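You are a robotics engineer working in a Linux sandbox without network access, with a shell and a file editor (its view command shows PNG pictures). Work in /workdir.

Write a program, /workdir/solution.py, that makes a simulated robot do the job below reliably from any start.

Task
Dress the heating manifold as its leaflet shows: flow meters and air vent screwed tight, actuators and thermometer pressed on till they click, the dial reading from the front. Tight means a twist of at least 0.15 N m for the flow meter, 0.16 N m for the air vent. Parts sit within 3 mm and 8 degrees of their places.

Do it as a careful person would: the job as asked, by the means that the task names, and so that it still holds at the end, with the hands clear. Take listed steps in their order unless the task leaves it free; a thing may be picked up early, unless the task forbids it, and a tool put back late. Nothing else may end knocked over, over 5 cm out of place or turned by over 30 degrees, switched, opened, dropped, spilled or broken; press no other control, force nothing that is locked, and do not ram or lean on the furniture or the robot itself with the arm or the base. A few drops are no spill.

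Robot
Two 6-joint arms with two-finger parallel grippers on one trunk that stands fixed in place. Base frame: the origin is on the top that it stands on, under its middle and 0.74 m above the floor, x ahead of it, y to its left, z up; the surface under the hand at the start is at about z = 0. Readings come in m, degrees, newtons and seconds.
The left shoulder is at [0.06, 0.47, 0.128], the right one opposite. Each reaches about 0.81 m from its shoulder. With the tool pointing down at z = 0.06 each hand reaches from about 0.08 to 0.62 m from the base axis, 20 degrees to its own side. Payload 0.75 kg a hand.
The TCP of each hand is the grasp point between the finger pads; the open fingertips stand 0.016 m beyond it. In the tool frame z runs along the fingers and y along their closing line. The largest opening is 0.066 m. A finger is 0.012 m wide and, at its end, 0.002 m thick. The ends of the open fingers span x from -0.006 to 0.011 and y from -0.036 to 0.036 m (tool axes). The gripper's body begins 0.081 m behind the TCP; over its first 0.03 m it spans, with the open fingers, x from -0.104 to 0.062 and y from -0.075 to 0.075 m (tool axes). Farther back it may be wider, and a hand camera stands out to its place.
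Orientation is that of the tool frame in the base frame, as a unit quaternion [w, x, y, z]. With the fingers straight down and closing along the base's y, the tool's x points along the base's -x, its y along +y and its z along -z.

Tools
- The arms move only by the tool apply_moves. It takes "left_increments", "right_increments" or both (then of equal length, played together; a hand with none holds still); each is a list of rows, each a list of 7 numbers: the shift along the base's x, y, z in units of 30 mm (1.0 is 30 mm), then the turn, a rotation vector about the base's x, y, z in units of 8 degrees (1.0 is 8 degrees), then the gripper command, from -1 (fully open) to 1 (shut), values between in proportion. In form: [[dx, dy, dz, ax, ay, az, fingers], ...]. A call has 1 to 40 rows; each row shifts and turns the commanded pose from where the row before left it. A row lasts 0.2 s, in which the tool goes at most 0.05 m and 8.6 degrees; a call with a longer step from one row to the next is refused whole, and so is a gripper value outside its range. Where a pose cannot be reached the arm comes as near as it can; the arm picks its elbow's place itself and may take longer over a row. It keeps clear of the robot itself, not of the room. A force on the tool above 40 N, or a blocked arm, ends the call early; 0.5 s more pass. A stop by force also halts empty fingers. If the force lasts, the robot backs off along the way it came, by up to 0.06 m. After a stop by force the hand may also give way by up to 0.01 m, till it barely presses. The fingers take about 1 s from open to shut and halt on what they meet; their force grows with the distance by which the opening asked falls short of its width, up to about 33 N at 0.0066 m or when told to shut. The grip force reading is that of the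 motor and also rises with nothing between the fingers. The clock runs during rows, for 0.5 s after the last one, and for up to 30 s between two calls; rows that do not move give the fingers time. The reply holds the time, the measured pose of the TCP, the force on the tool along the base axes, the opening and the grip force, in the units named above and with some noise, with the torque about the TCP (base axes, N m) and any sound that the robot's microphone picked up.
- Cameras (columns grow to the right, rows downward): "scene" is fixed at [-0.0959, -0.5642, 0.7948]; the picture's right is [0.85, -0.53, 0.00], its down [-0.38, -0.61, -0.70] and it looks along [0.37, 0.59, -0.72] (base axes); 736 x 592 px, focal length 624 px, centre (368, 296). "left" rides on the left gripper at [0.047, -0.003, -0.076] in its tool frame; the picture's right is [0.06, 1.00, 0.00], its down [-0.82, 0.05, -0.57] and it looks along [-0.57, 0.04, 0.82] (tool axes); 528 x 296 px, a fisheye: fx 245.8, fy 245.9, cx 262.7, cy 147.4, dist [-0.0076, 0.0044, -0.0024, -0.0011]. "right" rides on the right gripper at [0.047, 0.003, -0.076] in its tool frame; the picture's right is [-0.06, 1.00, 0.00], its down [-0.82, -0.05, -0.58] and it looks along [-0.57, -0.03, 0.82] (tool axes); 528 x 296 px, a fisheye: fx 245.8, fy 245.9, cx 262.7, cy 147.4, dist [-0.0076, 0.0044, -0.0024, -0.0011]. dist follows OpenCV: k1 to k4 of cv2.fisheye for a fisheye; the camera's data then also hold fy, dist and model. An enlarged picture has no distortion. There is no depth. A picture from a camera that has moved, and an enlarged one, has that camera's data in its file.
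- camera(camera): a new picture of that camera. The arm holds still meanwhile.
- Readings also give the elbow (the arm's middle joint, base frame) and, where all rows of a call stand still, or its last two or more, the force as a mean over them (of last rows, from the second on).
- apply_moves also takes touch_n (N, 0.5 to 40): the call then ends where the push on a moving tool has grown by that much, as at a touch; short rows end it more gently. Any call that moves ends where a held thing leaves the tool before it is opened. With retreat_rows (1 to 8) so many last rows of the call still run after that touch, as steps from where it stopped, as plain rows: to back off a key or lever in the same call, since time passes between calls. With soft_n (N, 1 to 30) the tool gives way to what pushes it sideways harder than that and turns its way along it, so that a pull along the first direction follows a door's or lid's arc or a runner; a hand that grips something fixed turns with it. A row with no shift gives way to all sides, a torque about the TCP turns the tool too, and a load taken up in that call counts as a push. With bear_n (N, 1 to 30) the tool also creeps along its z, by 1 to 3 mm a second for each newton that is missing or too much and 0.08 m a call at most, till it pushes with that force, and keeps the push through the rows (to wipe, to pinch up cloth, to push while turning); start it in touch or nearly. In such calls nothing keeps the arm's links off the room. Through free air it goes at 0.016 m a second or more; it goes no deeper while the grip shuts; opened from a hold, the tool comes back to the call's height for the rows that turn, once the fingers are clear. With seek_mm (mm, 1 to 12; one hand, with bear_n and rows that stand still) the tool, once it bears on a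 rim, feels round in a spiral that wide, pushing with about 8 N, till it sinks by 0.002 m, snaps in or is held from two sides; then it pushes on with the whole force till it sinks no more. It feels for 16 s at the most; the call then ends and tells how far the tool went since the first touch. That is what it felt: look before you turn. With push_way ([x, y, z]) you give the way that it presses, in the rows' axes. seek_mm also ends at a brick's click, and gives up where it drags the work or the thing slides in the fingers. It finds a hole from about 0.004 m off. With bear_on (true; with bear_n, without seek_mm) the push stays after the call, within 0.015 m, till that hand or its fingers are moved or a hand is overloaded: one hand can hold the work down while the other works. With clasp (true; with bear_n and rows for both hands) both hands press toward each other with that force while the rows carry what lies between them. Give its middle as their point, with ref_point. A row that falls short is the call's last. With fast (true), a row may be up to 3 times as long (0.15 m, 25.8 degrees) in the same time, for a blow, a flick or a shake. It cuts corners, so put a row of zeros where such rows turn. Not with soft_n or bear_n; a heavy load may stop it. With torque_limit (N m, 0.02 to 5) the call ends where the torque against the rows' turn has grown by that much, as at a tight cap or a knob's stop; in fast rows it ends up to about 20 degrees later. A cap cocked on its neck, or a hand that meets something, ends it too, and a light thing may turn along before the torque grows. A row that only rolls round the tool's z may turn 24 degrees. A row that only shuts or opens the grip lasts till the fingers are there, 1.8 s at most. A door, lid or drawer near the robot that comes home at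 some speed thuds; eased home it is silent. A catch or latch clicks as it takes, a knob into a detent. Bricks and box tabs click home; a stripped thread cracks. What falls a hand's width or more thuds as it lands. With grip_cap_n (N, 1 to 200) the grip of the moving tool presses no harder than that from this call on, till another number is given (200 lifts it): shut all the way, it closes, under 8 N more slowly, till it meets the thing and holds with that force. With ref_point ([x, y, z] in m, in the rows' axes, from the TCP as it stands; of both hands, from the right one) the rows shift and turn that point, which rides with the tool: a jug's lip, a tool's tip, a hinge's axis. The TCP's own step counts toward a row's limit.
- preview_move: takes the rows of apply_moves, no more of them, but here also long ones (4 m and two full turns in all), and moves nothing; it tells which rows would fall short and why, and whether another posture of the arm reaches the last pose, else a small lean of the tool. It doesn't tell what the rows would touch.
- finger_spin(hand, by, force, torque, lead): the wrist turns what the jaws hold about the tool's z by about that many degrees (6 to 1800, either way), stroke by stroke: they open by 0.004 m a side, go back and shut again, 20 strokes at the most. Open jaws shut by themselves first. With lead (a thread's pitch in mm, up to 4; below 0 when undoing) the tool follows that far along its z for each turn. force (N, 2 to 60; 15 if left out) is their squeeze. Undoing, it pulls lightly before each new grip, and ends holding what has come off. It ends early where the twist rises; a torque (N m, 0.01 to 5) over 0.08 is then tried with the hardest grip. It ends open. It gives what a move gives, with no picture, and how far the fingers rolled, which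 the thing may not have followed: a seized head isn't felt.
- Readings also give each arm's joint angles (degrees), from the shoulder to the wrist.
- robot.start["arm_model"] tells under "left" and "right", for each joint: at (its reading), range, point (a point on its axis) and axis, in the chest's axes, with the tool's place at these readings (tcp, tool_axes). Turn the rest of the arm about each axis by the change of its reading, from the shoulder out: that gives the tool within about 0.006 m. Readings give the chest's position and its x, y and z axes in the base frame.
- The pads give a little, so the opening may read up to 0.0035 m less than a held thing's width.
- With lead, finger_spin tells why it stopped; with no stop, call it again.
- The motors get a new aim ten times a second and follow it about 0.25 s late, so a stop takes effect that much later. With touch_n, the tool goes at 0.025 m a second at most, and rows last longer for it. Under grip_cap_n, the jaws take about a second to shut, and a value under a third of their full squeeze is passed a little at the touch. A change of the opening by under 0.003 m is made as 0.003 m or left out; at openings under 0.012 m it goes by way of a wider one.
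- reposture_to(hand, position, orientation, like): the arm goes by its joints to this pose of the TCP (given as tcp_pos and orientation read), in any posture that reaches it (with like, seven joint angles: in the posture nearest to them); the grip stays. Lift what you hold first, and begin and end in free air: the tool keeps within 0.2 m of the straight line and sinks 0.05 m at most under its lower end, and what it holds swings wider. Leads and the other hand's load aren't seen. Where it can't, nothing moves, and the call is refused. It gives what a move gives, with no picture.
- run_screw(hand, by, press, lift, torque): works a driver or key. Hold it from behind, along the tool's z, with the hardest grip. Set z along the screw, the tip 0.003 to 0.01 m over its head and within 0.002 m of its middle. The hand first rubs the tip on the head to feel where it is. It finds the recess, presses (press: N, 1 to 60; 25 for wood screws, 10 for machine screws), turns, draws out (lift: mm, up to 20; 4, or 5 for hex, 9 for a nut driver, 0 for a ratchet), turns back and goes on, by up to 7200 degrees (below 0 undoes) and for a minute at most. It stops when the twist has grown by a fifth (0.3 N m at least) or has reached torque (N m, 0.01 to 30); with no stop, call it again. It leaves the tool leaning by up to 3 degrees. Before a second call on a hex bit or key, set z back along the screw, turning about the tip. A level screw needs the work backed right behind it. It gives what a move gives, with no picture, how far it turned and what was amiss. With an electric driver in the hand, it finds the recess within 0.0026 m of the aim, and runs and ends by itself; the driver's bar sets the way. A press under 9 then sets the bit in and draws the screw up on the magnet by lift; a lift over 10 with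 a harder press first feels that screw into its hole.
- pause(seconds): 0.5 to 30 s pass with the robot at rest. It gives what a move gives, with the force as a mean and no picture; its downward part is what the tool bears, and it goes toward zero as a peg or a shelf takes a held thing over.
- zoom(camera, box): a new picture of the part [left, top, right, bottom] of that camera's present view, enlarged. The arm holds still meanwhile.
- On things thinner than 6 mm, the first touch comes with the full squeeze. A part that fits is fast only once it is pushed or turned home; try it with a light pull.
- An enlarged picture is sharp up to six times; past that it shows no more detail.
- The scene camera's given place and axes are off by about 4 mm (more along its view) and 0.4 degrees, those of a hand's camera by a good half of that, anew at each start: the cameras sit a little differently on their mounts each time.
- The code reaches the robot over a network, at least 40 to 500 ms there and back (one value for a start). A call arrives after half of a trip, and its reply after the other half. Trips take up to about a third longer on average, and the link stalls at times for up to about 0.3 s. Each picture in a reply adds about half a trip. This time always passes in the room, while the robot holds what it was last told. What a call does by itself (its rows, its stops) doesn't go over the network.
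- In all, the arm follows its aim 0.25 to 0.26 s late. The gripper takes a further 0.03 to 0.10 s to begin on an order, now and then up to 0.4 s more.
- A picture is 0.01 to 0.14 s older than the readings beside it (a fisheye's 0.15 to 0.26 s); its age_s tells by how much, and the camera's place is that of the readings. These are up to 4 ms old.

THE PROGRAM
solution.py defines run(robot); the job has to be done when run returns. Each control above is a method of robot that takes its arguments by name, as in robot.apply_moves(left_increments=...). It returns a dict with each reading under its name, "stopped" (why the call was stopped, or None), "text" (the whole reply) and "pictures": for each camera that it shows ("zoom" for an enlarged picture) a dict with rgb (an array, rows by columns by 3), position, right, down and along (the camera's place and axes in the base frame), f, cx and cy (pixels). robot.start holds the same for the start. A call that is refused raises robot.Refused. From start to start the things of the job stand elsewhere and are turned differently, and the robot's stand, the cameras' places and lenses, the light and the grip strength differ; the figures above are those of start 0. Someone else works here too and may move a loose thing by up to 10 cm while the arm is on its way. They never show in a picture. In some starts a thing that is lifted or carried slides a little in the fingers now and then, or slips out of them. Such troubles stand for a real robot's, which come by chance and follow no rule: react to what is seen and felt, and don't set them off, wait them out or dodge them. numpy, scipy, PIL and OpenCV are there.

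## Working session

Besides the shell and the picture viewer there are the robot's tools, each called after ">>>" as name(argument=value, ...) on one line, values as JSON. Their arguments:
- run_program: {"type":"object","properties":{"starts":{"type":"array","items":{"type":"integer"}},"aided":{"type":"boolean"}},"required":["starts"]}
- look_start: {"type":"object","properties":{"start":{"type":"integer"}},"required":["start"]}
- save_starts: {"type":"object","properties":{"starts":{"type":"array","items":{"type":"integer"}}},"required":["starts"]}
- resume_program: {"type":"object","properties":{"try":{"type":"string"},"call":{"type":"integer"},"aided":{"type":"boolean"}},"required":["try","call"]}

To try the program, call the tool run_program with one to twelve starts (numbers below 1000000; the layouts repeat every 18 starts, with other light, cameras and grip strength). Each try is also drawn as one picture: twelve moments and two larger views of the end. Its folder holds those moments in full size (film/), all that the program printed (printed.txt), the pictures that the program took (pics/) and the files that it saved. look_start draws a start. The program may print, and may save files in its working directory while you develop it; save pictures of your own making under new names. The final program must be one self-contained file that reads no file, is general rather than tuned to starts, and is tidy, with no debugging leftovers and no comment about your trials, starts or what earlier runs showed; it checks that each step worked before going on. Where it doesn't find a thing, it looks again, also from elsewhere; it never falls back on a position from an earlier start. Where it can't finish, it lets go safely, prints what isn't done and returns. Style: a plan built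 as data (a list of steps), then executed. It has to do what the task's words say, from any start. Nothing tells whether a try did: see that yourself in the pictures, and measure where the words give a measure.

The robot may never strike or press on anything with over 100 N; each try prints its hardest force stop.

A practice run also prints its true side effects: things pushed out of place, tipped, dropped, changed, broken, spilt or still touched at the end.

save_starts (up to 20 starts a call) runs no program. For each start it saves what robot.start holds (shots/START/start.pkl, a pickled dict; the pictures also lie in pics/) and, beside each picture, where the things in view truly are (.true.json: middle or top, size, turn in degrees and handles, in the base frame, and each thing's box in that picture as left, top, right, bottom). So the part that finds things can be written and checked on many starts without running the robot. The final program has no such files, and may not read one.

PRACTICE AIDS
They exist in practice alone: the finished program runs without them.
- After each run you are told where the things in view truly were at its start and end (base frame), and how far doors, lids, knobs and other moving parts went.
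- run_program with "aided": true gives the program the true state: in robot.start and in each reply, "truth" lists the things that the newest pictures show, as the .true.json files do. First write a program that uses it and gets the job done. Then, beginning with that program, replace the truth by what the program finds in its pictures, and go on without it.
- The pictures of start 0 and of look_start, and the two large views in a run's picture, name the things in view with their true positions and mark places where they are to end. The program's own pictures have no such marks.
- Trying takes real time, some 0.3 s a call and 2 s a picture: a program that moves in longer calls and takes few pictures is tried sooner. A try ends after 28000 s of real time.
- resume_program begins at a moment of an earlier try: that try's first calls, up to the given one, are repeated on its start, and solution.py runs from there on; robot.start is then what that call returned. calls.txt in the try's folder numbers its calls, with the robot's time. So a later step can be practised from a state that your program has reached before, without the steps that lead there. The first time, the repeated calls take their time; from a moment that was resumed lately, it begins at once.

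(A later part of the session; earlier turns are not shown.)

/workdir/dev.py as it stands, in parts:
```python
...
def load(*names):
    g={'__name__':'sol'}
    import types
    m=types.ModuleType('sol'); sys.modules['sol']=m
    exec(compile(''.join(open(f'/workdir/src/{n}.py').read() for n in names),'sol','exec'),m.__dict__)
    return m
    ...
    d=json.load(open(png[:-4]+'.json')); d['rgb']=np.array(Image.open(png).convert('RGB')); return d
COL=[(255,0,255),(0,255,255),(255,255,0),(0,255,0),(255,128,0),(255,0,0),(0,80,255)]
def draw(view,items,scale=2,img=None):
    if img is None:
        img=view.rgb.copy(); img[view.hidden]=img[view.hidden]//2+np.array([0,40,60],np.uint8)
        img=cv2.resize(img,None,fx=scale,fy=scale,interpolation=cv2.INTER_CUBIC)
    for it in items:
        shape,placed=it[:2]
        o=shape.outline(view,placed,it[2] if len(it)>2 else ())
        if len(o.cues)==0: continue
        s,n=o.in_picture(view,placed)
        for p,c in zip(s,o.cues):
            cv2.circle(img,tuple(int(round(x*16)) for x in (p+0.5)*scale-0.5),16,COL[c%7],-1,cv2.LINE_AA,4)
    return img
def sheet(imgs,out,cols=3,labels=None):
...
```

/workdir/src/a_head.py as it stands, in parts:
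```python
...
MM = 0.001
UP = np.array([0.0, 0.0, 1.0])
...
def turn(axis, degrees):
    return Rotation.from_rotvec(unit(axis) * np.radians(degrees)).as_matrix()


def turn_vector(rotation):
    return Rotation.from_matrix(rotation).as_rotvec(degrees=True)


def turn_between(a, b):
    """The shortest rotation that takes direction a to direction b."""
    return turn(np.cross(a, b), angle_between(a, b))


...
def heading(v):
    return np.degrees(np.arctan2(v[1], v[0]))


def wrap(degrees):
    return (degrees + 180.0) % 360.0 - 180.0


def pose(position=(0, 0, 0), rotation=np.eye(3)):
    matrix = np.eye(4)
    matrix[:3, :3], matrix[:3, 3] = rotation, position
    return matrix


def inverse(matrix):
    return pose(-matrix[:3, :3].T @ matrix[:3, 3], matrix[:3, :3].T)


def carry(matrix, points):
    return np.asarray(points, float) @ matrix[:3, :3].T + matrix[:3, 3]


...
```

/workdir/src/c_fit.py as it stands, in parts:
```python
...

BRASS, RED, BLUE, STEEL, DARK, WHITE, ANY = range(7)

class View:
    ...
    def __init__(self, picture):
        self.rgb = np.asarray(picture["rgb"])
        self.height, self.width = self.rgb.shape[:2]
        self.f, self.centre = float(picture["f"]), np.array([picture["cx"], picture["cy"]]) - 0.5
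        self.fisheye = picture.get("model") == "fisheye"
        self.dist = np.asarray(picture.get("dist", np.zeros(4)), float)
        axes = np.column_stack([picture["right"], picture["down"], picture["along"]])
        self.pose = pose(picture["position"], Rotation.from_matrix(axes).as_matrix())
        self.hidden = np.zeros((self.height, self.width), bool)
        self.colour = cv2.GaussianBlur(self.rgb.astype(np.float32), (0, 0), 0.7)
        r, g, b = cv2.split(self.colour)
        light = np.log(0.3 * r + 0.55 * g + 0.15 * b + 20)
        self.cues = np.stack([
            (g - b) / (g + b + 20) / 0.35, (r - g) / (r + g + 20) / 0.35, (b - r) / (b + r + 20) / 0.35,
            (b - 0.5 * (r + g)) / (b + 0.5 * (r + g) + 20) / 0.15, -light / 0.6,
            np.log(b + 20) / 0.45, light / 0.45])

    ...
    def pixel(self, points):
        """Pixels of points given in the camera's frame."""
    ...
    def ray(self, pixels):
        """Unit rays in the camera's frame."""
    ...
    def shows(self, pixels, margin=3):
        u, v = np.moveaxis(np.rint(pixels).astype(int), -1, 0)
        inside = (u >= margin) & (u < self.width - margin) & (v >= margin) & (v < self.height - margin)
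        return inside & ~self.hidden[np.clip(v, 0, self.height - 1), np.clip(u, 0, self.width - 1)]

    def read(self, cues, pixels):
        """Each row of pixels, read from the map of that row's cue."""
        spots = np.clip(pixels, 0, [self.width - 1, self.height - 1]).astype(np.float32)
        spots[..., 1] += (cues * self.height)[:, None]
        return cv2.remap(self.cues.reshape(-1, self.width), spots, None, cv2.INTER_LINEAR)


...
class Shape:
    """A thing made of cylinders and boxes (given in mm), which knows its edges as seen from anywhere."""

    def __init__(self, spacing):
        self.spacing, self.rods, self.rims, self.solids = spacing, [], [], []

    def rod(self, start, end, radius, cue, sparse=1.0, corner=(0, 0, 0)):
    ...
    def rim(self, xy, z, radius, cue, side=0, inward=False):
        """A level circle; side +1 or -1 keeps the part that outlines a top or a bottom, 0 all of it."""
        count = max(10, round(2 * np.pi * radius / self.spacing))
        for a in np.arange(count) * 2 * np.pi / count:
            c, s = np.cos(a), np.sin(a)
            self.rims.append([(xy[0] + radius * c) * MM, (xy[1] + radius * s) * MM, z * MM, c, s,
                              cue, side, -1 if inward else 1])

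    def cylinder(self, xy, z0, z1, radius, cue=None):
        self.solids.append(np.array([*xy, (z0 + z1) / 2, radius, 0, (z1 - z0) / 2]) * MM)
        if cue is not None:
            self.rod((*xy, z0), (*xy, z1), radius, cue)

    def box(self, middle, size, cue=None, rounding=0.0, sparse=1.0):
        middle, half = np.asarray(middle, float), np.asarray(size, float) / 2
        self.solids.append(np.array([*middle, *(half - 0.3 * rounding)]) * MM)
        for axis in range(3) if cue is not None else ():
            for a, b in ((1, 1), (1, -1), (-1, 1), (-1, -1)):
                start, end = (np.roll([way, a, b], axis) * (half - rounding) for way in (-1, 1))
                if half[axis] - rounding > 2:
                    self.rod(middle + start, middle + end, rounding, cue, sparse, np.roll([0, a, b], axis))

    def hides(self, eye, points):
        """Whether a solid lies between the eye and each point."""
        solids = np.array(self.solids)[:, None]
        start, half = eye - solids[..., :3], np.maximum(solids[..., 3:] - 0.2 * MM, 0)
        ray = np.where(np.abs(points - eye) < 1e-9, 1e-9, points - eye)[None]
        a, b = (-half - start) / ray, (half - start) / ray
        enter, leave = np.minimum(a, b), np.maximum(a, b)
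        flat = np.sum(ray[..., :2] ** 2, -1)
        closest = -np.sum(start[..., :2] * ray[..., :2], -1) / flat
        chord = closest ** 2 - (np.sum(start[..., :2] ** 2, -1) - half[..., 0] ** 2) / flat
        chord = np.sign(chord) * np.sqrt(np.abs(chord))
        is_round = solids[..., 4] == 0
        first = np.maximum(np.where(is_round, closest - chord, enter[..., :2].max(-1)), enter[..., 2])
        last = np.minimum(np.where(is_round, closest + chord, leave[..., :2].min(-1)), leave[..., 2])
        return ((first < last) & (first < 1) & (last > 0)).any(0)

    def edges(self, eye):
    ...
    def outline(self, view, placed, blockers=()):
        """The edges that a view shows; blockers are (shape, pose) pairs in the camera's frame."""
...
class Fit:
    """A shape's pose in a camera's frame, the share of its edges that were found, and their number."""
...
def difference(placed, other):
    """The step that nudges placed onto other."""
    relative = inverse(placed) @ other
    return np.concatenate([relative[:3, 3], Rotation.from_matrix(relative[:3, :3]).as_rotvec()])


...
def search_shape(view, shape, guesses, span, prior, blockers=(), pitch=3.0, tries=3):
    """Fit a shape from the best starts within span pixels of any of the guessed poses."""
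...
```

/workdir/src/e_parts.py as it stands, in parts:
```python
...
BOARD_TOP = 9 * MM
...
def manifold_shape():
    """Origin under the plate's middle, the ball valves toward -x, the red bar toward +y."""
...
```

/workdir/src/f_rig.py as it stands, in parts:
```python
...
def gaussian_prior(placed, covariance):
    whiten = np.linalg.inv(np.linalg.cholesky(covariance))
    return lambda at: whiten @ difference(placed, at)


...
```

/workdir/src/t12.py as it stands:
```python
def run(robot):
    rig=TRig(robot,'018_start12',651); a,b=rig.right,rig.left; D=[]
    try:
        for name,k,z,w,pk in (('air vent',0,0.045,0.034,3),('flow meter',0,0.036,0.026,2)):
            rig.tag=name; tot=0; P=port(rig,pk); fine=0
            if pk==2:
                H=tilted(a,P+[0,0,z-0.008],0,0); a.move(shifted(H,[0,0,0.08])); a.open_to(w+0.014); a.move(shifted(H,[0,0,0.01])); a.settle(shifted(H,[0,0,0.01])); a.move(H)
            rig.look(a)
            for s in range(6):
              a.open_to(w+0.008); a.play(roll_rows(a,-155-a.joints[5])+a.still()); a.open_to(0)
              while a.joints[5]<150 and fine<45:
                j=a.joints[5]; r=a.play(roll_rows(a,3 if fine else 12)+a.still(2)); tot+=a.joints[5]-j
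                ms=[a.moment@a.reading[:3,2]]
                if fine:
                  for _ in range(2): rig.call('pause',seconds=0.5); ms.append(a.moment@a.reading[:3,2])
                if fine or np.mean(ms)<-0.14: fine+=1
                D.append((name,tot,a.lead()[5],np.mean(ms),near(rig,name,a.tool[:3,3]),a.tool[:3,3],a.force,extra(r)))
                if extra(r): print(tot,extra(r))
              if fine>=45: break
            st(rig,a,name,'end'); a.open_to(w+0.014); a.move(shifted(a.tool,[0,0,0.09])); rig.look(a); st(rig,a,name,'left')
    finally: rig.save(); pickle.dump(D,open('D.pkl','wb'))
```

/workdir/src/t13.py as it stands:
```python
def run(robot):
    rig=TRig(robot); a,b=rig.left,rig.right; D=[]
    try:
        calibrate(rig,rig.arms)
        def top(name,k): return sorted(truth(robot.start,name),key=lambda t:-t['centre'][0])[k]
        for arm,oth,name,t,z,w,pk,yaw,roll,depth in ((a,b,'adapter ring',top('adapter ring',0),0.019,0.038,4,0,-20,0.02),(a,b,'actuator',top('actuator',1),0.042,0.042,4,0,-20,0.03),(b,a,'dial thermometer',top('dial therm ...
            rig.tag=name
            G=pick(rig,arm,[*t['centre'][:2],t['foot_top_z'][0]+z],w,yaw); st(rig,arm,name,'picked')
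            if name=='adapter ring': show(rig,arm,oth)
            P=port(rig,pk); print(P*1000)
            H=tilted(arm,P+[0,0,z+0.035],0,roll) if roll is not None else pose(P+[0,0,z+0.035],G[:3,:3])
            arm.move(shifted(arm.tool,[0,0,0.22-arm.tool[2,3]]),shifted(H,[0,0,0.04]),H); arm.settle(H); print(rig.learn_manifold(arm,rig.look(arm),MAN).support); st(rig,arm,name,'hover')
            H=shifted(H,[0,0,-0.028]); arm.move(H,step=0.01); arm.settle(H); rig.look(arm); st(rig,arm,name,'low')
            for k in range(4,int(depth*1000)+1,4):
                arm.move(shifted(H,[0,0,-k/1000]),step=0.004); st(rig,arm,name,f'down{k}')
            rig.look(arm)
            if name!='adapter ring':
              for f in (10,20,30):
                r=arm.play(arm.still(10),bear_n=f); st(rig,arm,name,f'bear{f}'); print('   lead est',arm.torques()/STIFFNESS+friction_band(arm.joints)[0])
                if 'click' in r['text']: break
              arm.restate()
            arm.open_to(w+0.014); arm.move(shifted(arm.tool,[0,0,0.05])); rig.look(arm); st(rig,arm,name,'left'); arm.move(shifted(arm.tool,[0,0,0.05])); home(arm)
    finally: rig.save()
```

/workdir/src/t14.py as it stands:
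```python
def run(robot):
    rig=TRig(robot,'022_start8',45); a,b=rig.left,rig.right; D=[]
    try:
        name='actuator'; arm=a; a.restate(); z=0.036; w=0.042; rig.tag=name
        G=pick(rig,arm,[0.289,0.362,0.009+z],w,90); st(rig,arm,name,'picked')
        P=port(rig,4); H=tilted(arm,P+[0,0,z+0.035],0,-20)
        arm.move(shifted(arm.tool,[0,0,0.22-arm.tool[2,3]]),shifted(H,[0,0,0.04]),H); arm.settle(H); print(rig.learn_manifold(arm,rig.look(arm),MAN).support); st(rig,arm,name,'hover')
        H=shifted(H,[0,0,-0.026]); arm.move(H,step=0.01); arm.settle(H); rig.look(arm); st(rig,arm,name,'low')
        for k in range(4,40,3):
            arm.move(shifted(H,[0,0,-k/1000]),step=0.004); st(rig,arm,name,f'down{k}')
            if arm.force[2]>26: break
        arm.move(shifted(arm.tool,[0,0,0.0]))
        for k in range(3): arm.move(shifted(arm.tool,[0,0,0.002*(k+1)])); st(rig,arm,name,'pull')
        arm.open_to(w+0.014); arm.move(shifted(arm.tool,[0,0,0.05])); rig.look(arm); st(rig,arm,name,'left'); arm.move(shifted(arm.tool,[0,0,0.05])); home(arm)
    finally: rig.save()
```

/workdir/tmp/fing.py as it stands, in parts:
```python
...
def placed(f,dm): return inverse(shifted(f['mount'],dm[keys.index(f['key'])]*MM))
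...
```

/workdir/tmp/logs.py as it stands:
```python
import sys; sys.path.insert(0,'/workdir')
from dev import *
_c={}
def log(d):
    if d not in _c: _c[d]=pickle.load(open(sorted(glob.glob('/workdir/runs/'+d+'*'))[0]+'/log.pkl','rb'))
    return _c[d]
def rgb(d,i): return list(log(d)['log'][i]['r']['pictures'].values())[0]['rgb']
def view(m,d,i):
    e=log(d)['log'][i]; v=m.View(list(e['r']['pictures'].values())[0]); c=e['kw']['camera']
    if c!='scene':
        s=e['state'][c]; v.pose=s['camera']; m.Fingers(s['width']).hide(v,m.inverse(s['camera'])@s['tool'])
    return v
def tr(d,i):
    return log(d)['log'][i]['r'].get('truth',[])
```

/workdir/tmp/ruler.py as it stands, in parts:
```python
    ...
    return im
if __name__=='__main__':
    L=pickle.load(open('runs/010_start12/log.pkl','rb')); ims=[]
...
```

View /workdir/tmp/a.png

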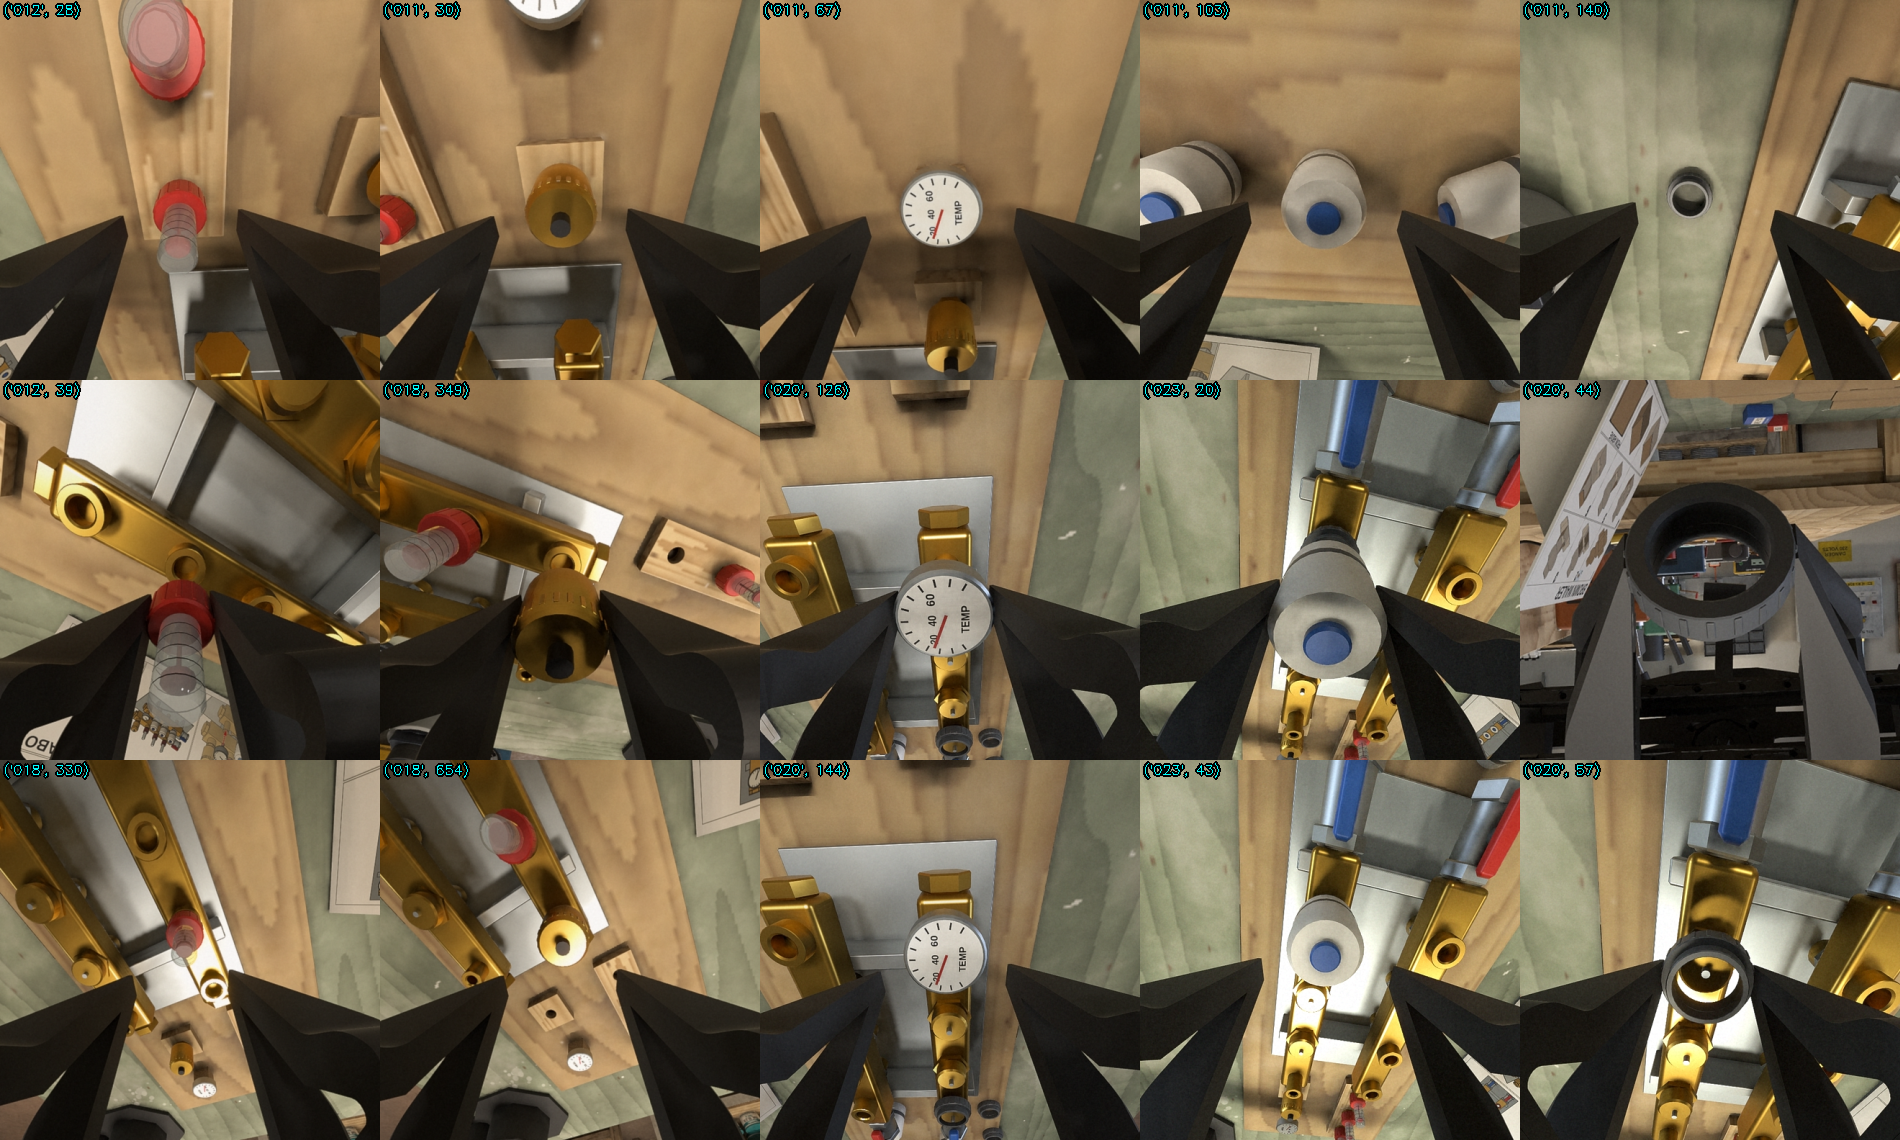

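```bash
cd /workdir && python3 - <<'E'
import re
s=open('src/c_fit.py').read()
s=s.replace('''    def __init__(self, spacing):
        self.spacing, self.rods, self.rims, self.solids = spacing, [], [], []
''','''    def __init__(self, spacing=2.0, bore=0.0):
        self.spacing, self.bore, self.rods, self.rims, self.solids = spacing, bore * MM, [], [], []
''')
s=s.replace('''        return ((first < last) & (first < 1) & (last > 0)).any(0)
''','''        hit = (first < last) & (first < 1) & (last > 0)
        if self.bore:
            ends = (np.linalg.norm(eye[:2] + np.clip(at, 0, 1)[..., None] * ray[..., :2], axis=-1) for at in (first, last))
            hit &= np.maximum(*ends) > self.bore + 0.2 * MM
        return hit.any(0)

    def distance(self, points):
        """How far each point lies outside the solids."""
        solids = np.array(self.solids)[:, None]
        offset = np.abs(points - solids[..., :3])
        is_round = solids[..., 4] == 0
        gaps = np.stack([np.where(is_round, np.hypot(offset[..., 0], offset[..., 1]), offset[..., 0]) - solids[..., 3],
                         np.where(is_round, -1.0, offset[..., 1] - solids[..., 4]), offset[..., 2] - solids[..., 5]])
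        return (np.linalg.norm(np.maximum(gaps, 0), axis=0) + np.minimum(gaps.max(0), 0)).min(0)
''')
s=s.replace('''    def box(self, middle''','''    def drum(self, z0, z1, radius, cue):
        """A cylinder on the z axis with its whole outline."""
        self.cylinder((0, 0), z0, z1, radius, cue)
        self.rim((0, 0), z0, radius, cue, -1)
        self.rim((0, 0), z1, radius, cue, 1)

    def box(self, middle''')
open('src/c_fit.py','w').write(s)
s=open('src/e_parts.py').read()
s+='''def flow_meter_shape():
    shape = Shape(1.2)
    shape.cylinder((0, 0), 0, 15, 6.5)
    shape.drum(15, 35, 12.8, RED)
    shape.cylinder((0, 0), 35, 69, 7.5, ANY)
    shape.rim((0, 0), 69, 7.5, ANY, 1)
    return shape


def vent_shape():
    shape = Shape(1.5)
    shape.cylinder((0, 0), 0, 20, 6.5)
    shape.drum(20, 54, 17, BRASS)
    shape.rim((0, 0), 54, 17, ANY, -1)
    shape.drum(54, 64, 4.5, STEEL)
    return shape


def ring_shape():
    shape = Shape(1.5, bore=13.75)
    shape.drum(0, 9, 19.1, DARK)
    shape.cylinder((0, 0), 9, 15, 16.2)
    shape.rim((0, 0), 15, 16.2, ANY)
    shape.rim((0, 0), 15, 13.75, DARK, -1, inward=True)
    shape.rim((0, 0), 15, 13.75, ANY, 1)
    shape.rim((0, 0), 0, 13.75, DARK, 1, inward=True)
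    return shape


def actuator_shape():
    shape = Shape(1.8)
    shape.drum(0, 47, 21, WHITE)
    shape.cylinder((0, 0), 47, 52, 18)
    shape.drum(52, 54, 8, BLUE)
    for z in (14, 20):
        shape.rim((0, 0), z, 21, ANY)
    shape.rim((0, 0), 52, 18, ANY)
    shape.rim((0, 0), 0, 16.5, ANY)
    return shape


def thermometer_shape():
    shape = Shape(1.5)
    shape.cylinder((0, 0), 0, 20, 4)
    shape.drum(20, 33, 20.25, STEEL)
    shape.rim((0, 0), 33.5, 19.3, WHITE)
    return shape


'''
open('src/e_parts.py','w').write(s)
E
cat > tmp/pfit.py <<'E'
from logs import *
m=load('a_head','b_kin','c_fit','d_arm','e_parts','f_rig')
SH={'flow meter':m.flow_meter_shape(),'air vent':m.vent_shape(),'adapter ring':m.ring_shape(),'actuator':m.actuator_shape(),'dial thermometer':m.thermometer_shape()}
def go(d,i,name,sc=3):
    v=view(m,d,i); T=log(d)['log'][i]['state'][log(d)['log'][i]['kw']['camera']]['tool']
    t=min([t for t in tr(d,i) if t['name']==name],key=lambda t:np.linalg.norm(np.array(t['centre'])-T[:3,3]))
    P=m.pose([*t['centre'][:2],t['centre'][2]-t['size'][2]/2]); g=m.inverse(v.pose)@P
    prior=lambda at:m.difference(g,at)/np.repeat([0.006,0.1],3)
    f=m.search_shape(v,SH[name],[g],20,prior,pitch=2)
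    W=v.pose@f.placed; c=m.carry(W,[0,0,t['size'][2]/2])
    print(d,i,name,'sup %.2f n %d'%(f.support,f.count),'err',(c-t['centre'])*1000,'tilt',m.turn_vector(m.turn_between(m.UP,W[:3,2]))[:2],'dist %.0f'%(np.linalg.norm(f.placed[:3,3])*1000))
    im=draw(v,[(SH[name],f.placed)],sc); c=v.pixel(m.carry(f.placed,[0,0,t['size'][2]/2]))*sc; r=int(0.036*v.f/np.linalg.norm(m.carry(f.placed,[0,0,t['size'][2]/2]))*sc*1.2)
    return cv2.resize(cv2.getRectSubPix(im,(2*r,2*r),tuple(map(float,c))),(380,380),interpolation=cv2.INTER_AREA)
if __name__=='__main__':
    S=[('012',28,'flow meter'),('011',30,'air vent'),('011',67,'dial thermometer'),('011',103,'actuator'),('011',140,'adapter ring'),('012',39,'flow meter'),('018',349,'air vent'),('020',126,'dial thermometer'),('023',20,'actuator'),('020',53,'adapter ring')]
    sheet([go(*s) for s in S],'/workdir/tmp/a.png',5)
E
cd tmp && python3 pfit.py
```

```text
012 28 flow meter sup 0.78 n 162 err [ 1.25 -0.25 -1.07] tilt [ 0.98 -0.29] dist 145
011 30 air vent sup 0.78 n 177 err [ 1.38  0.41 -0.33] tilt [ 1.05 -0.16] dist 161
011 67 dial thermometer sup 0.78 n 184 err [1.58 0.68 0.23] tilt [ 1.35 -0.33] dist 147
011 103 actuator sup 0.93 n 280 err [-0.37 -0.39 -3.09] tilt [ 0.46 -0.36] dist 159
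011 140 adapter ring sup 0.54 n 222 err [-0.54  3.38  6.17] tilt [13.64 -0.65] dist 204
012 39 flow meter sup 0.78 n 109 err [ 0.35 -0.87 -0.53] tilt [ 0.18 -1.08] dist 116
018 349 air vent sup 0.63 n 112 err [-0.88 -0.2   0.48] tilt [0.45 0.21] dist 127
020 126 dial thermometer sup 0.61 n 126 err [-0.59  0.27  0.64] tilt [-3.61  0.19] dist 122
023 20 actuator sup 0.70 n 196 err [ 0.52  0.43 -2.72] tilt [-0.23 -0.15] dist 123
020 53 adapter ring sup 0.79 n 188 err [-0.11  0.81  1.42] tilt [ 0.84 -1.02] dist 103
```

View /workdir/tmp/a.png

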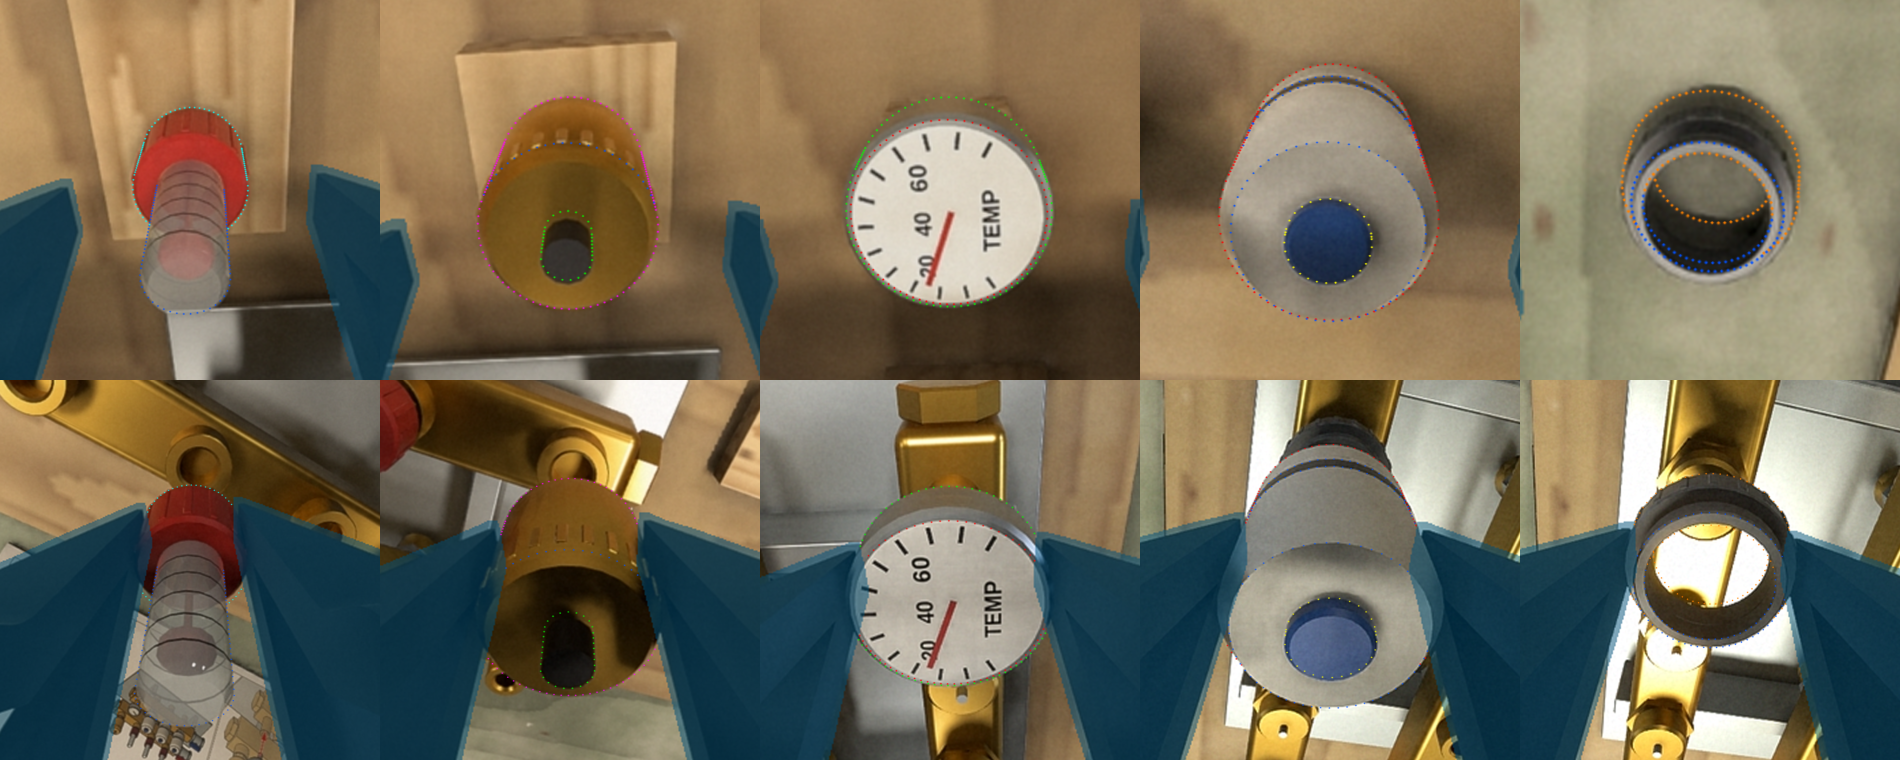

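```bash
cd /workdir && python3 - <<'E'
s=open('src/c_fit.py').read()
s=s.replace("BRASS, RED, BLUE, STEEL, DARK, WHITE, ANY = range(7)","BRASS, RED, BLUE, STEEL, DARK, GREY, WHITE, ANY = range(8)")
s=s.replace('''        self.cues = np.stack([
            (g - b) / (g + b + 20) / 0.35, (r - g) / (r + g + 20) / 0.35, (b - r) / (b + r + 20) / 0.35,
            (b - 0.5 * (r + g)) / (b + 0.5 * (r + g) + 20) / 0.15, -light / 0.6,
            np.log(b + 20) / 0.45, light / 0.45])''','''        cool = (b - 0.5 * (r + g)) / (b + 0.5 * (r + g) + 20)
        self.cues = np.stack([
            (g - b) / (g + b + 20) / 0.35, (r - g) / (r + g + 20) / 0.35, (b - r) / (b + r + 20) / 0.35,
            cool / 0.15, -light / 0.6, cool / 0.15 - light / 0.9, np.log(b + 20) / 0.45, light / 0.45])''')
open('src/c_fit.py','w').write(s)
s=open('src/e_parts.py').read()
a=s.index("    shape.drum(0, 9, 19.1, DARK)"); b=s.index("def actuator_shape")
s=s[:a]+'''    shape.drum(0, 9, 19.1, GREY)
    shape.cylinder((0, 0), 9, 15, 16.2)
    shape.rim((0, 0), 15, 16.2, WHITE, -1)
    shape.rim((0, 0), 15, 13.75, DARK, 1)
    shape.rim((0, 0), 15, 13.75, GREY, -1, inward=True)
    shape.rim((0, 0), 0, 13.75, GREY, 1, inward=True)
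    return shape


'''+s[b:]
open('src/e_parts.py','w').write(s)
E
sed -i 's/COL\[c%7\]/COL[c%8]/; s/(255,128,0),(255,0,0)/(255,128,0),(255,160,160),(255,0,0)/' dev.py
cat > tmp/p2.py <<'E'
from pfit import *
S=[('011',134,'adapter ring'),('011',140,'adapter ring'),('011',142,'adapter ring'),('020',24,'adapter ring'),('020',30,'adapter ring'),('020',32,'adapter ring'),('020',53,'adapter ring'),('023',6,'actuator'),('023',9,'actuator'),('023',43,'actuator')]
ims=[go(*s,sc=4) for s in S]
sheet(ims+[cv2.resize(rgb('011',i),(380,380)) for i in (114,117)]+[cv2.resize(rgb('020',i),(380,380)) for i in (41,)],'/workdir/tmp/a.png',5)
E
cd tmp && python3 p2.py
```

```text
011 134 adapter ring sup 0.79 n 209 err [-0.48 -0.72  2.86] tilt [ 0.87 -0.52] dist 211
011 140 adapter ring sup 0.79 n 209 err [-0.66 -0.64  3.09] tilt [1.11 0.05] dist 209
011 142 adapter ring sup 0.77 n 209 err [-0.62 -0.67  3.44] tilt [1.25 0.27] dist 209
020 24 adapter ring sup 0.92 n 209 err [-1.81  0.69  2.67] tilt [0.94 0.1 ] dist 198
020 30 adapter ring sup 0.86 n 202 err [-2.12  0.57  1.75] tilt [0.65 0.1 ] dist 130
020 32 adapter ring sup 0.74 n 184 err [-2.21  0.27  0.76] tilt [0.59 0.06] dist 104
020 53 adapter ring sup 0.78 n 155 err [-0.07  0.87  1.72] tilt [ 0.24 -0.51] dist 103
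023 6 actuator sup 0.88 n 276 err [-0.14  0.97 -1.33] tilt [0.31 0.03] dist 220
023 9 actuator sup 0.90 n 271 err [-0.77  0.71 -1.68] tilt [0.49 0.17] dist 152
023 43 actuator sup 0.64 n 276 err [-0.4  -0.12 -1.24] tilt [-0.33  0.06] dist 173
```

View /workdir/tmp/a.png

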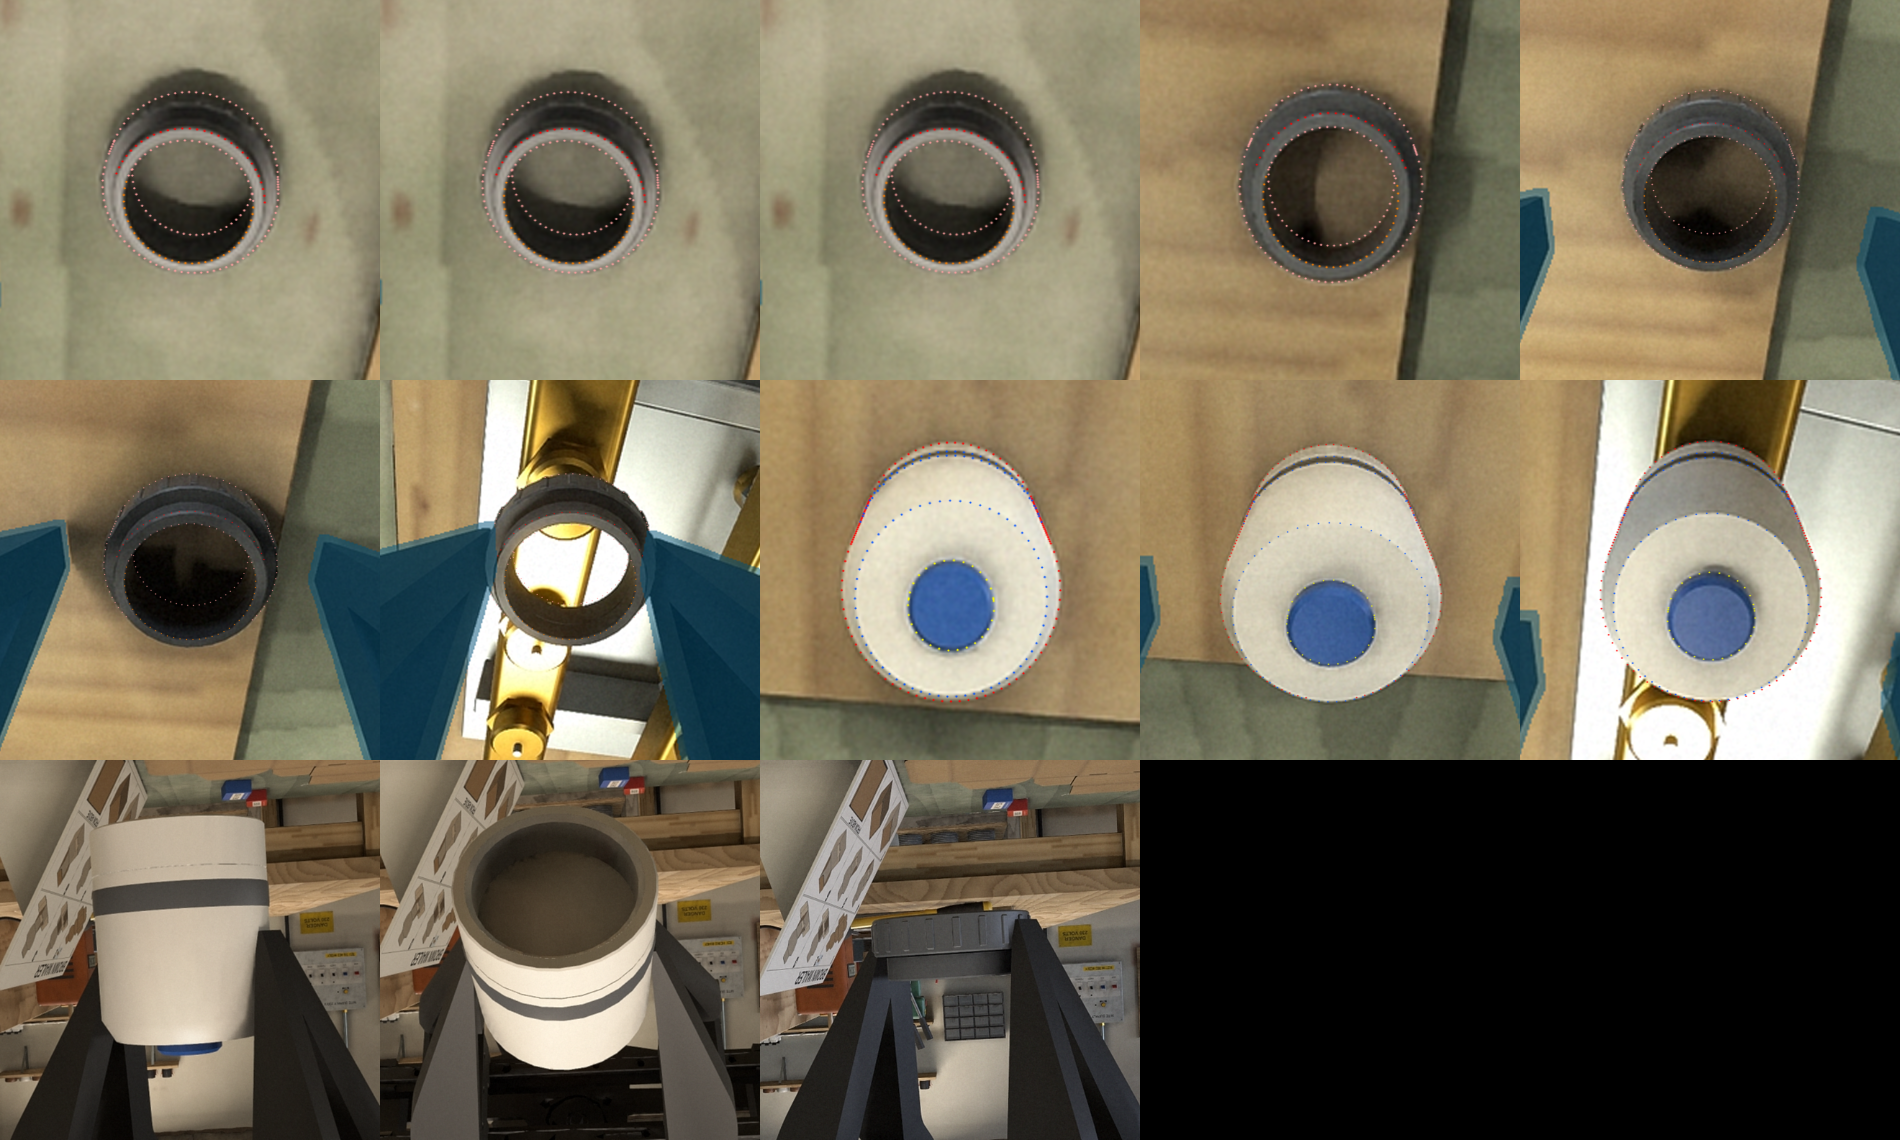

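```bash
cd /workdir && python3 - <<'E'
s=open('src/e_parts.py').read()
s=s.replace("bore=13.75","bore=13.9").replace("13.75","13.9").replace("0, 9, 19.1","0, 9, 19.3").replace("16.2","16.35")
s=s.replace("shape.drum(0, 47, 21, WHITE)","shape.drum(0, 47, 20.8, WHITE)").replace("z, 21, ANY","z, 20.8, ANY").replace("52, 18, ANY","52, 17.8, ANY").replace("54, 8, BLUE","54, 7.9, BLUE")
s+='''def board_shape():
    shape = Shape(8.0)
    shape.box((0, 0, -4.5), (840, 300, 9), RED)
    return shape


@dataclass(frozen=True, eq=False)
class Kind:
    """A kind of part. Heights count from its foot; the fingers hold it by its drum, from tip upward."""
    name: str
    shape: Shape
    colour: int
    width: float
    tip: float
    middle: float
    height: float


FLOW_METER = Kind("flow meter", flow_meter_shape(), RED, 26 * MM, 19 * MM, 27 * MM, 69 * MM)
VENT = Kind("air vent", vent_shape(), BRASS, 34 * MM, 27 * MM, 40 * MM, 64 * MM)
RING = Kind("adapter ring", ring_shape(), GREY, 38.5 * MM, 2 * MM, 8 * MM, 15 * MM)
ACTUATOR = Kind("actuator", actuator_shape(), WHITE, 42 * MM, 20 * MM, 27 * MM, 54 * MM)
THERMOMETER = Kind("dial thermometer", thermometer_shape(), WHITE, 40.5 * MM, 21 * MM, 28 * MM, 33.5 * MM)
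KINDS = FLOW_METER, VENT, RING, ACTUATOR, THERMOMETER
MANIFOLD, BOARD = manifold_shape(), board_shape()


'''
open('src/e_parts.py','w').write(s)
open('src/g_find.py','w').write('''# ---------------------------------------------------------------- finding things

def loose_prior(placed, shift, degrees):
    return lambda at: difference(placed, at) / np.repeat([shift, np.radians(degrees)], 3)


def level_grid(xs, ys, z):
    return np.stack(np.broadcast_arrays(xs[:, None], ys[None], z), -1)


def likely_places(view, shape, cue, level, foot, step, headings=(0,)):
    """Where a view, laid flat, best shows the shape's section at a level in its colour: (score, pose), best first."""
    grid = level_grid(np.arange(-0.12, 0.62, step), np.arange(-0.72, 0.72, step), foot + level)
    points = carry(inverse(view.pose), grid)
    pixels = view.pixel(points)
    shown = view.shows(pixels) & (points[..., 2] > 0.01)
    if not shown.any():
        return []
    chart = view.read(np.full(len(grid), cue), pixels)
    chart = np.clip(chart - np.median(chart[shown]), -1.5, 1.5) * shown
    size = max(np.hypot(*(np.abs(solid[:2]) + solid[3:5])) for solid in shape.solids) + 5 * step
    span = step * np.arange(-int(size / step), int(size / step) + 1)
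    scores = []
    for degrees in headings:
        around = level_grid(span, span, level) @ turn(UP, degrees)
        gaps = shape.distance(around.reshape(-1, 3)).reshape(around.shape[:2])
        inside, outside = gaps < 0, (step < gaps) & (gaps < 5 * step)
        scores.append(cv2.filter2D(chart, -1, inside / inside.sum() - outside / outside.sum()))
    best = np.max(scores, 0)
    peaks = np.argwhere((best >= cv2.dilate(best, np.ones((17, 17), np.uint8))) & (best > 0))
    places = [(best[i, j], pose([*grid[i, j, :2], foot], turn(UP, headings[np.argmax([s[i, j] for s in scores])])))
              for i, j in peaks]
    return sorted(places, key=lambda place: -place[0])


def find_level(view, shape, cue, level, step):
    """The best fit of a long thing that lies level on the board's top."""
    fits = []
    for _, place in likely_places(view, shape, cue, level, BOARD_TOP, step, range(0, 360, 4))[:2]:
        for flip in (0, 180):
            guess = inverse(view.pose) @ place @ pose(rotation=turn(UP, flip))
            prior = gaussian_prior(guess, np.diag([0.03, 0.03, 0.008, 0.03, 0.03, 0.1]) ** 2)
            guesses = [guess @ pose(rotation=turn(UP, degrees)) for degrees in (-3, 0, 3)]
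            fits.append(search_shape(view, shape, guesses, 0.05 * view.f / np.linalg.norm(guess[:3, 3]), prior, pitch=2))
    return max(fits, key=lambda fit: fit.support * fit.count ** 0.25, default=Fit(np.eye(4)))


''')
E
cat > tmp/gfind.py <<'E'
from logs import *
m=load('a_head','b_kin','c_fit','d_arm','e_parts','f_rig','g_find')
ims=[]
def go(v,T,lab):
    t0=time.time(); f=m.find_level(v,m.MANIFOLD,m.BRASS,0.07,0.004); b=m.find_level(v,m.BOARD,m.RED,-0.004,0.006)
    W=v.pose@f.placed; B=v.pose@b.placed; M=[t for t in T if t['name']=='heating manifold'][0]; K=[t for t in T if 'board' in t['name']][0]
    print(lab,'%.2f'%f.support,(W[:2,3]-M['centre'][:2])*1000,'%.1f'%m.wrap(m.heading(W[:3,0])-M['yaw']),'| board %.2f'%b.support,(B[:2,3]-K['centre'][:2])*1000,'%.1f'%(m.wrap(2*(m.heading(B[:3,0])-K['yaw']))/2),'%.1fs'%(time.time()-t0))
    ims.append(cv2.resize(draw(v,[(m.MANIFOLD,f.placed),(m.BOARD,b.placed)],1),None,fx=0.5,fy=0.5,interpolation=cv2.INTER_AREA))
for d in sorted(glob.glob('/workdir/runs/025*')):
    d=d.split('/')[-1]; L=log(d)['log']; i=[k for k,e in enumerate(L) if e['tag']=='scene'][0]
    go(view(m,d,i),tr(d,i),d)
sheet(ims,'/workdir/tmp/a.png',5)
E
sed -i "s#glob.glob('/workdir/runs/'+d+'\*'))\[0\]#glob.glob('/workdir/runs/'+d+('' if '_' in d else '*')))[0]#" tmp/logs.py; cd tmp && python3 gfind.py
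```

```text
Traceback (most recent call last):
  File "/workdir/tmp/gfind.py", line 11, in <module>
    go(view(m,d,i),tr(d,i),d)
    ~~^^^^^^^^^^^^^^^^^^^^^^^
  File "/workdir/tmp/gfind.py", line 6, in go
    W=v.pose@f.placed; B=v.pose@b.placed; M=[t for t in T if t['name']=='heating manifold'][0]; K=[t for t in T if 'board' in t['name']][0]
                                                                                                  ~~~~~~~~~~~~~~~~~~~~~~~~~~~~~~~~~~~~~~^^^
IndexError: list index out of range
```

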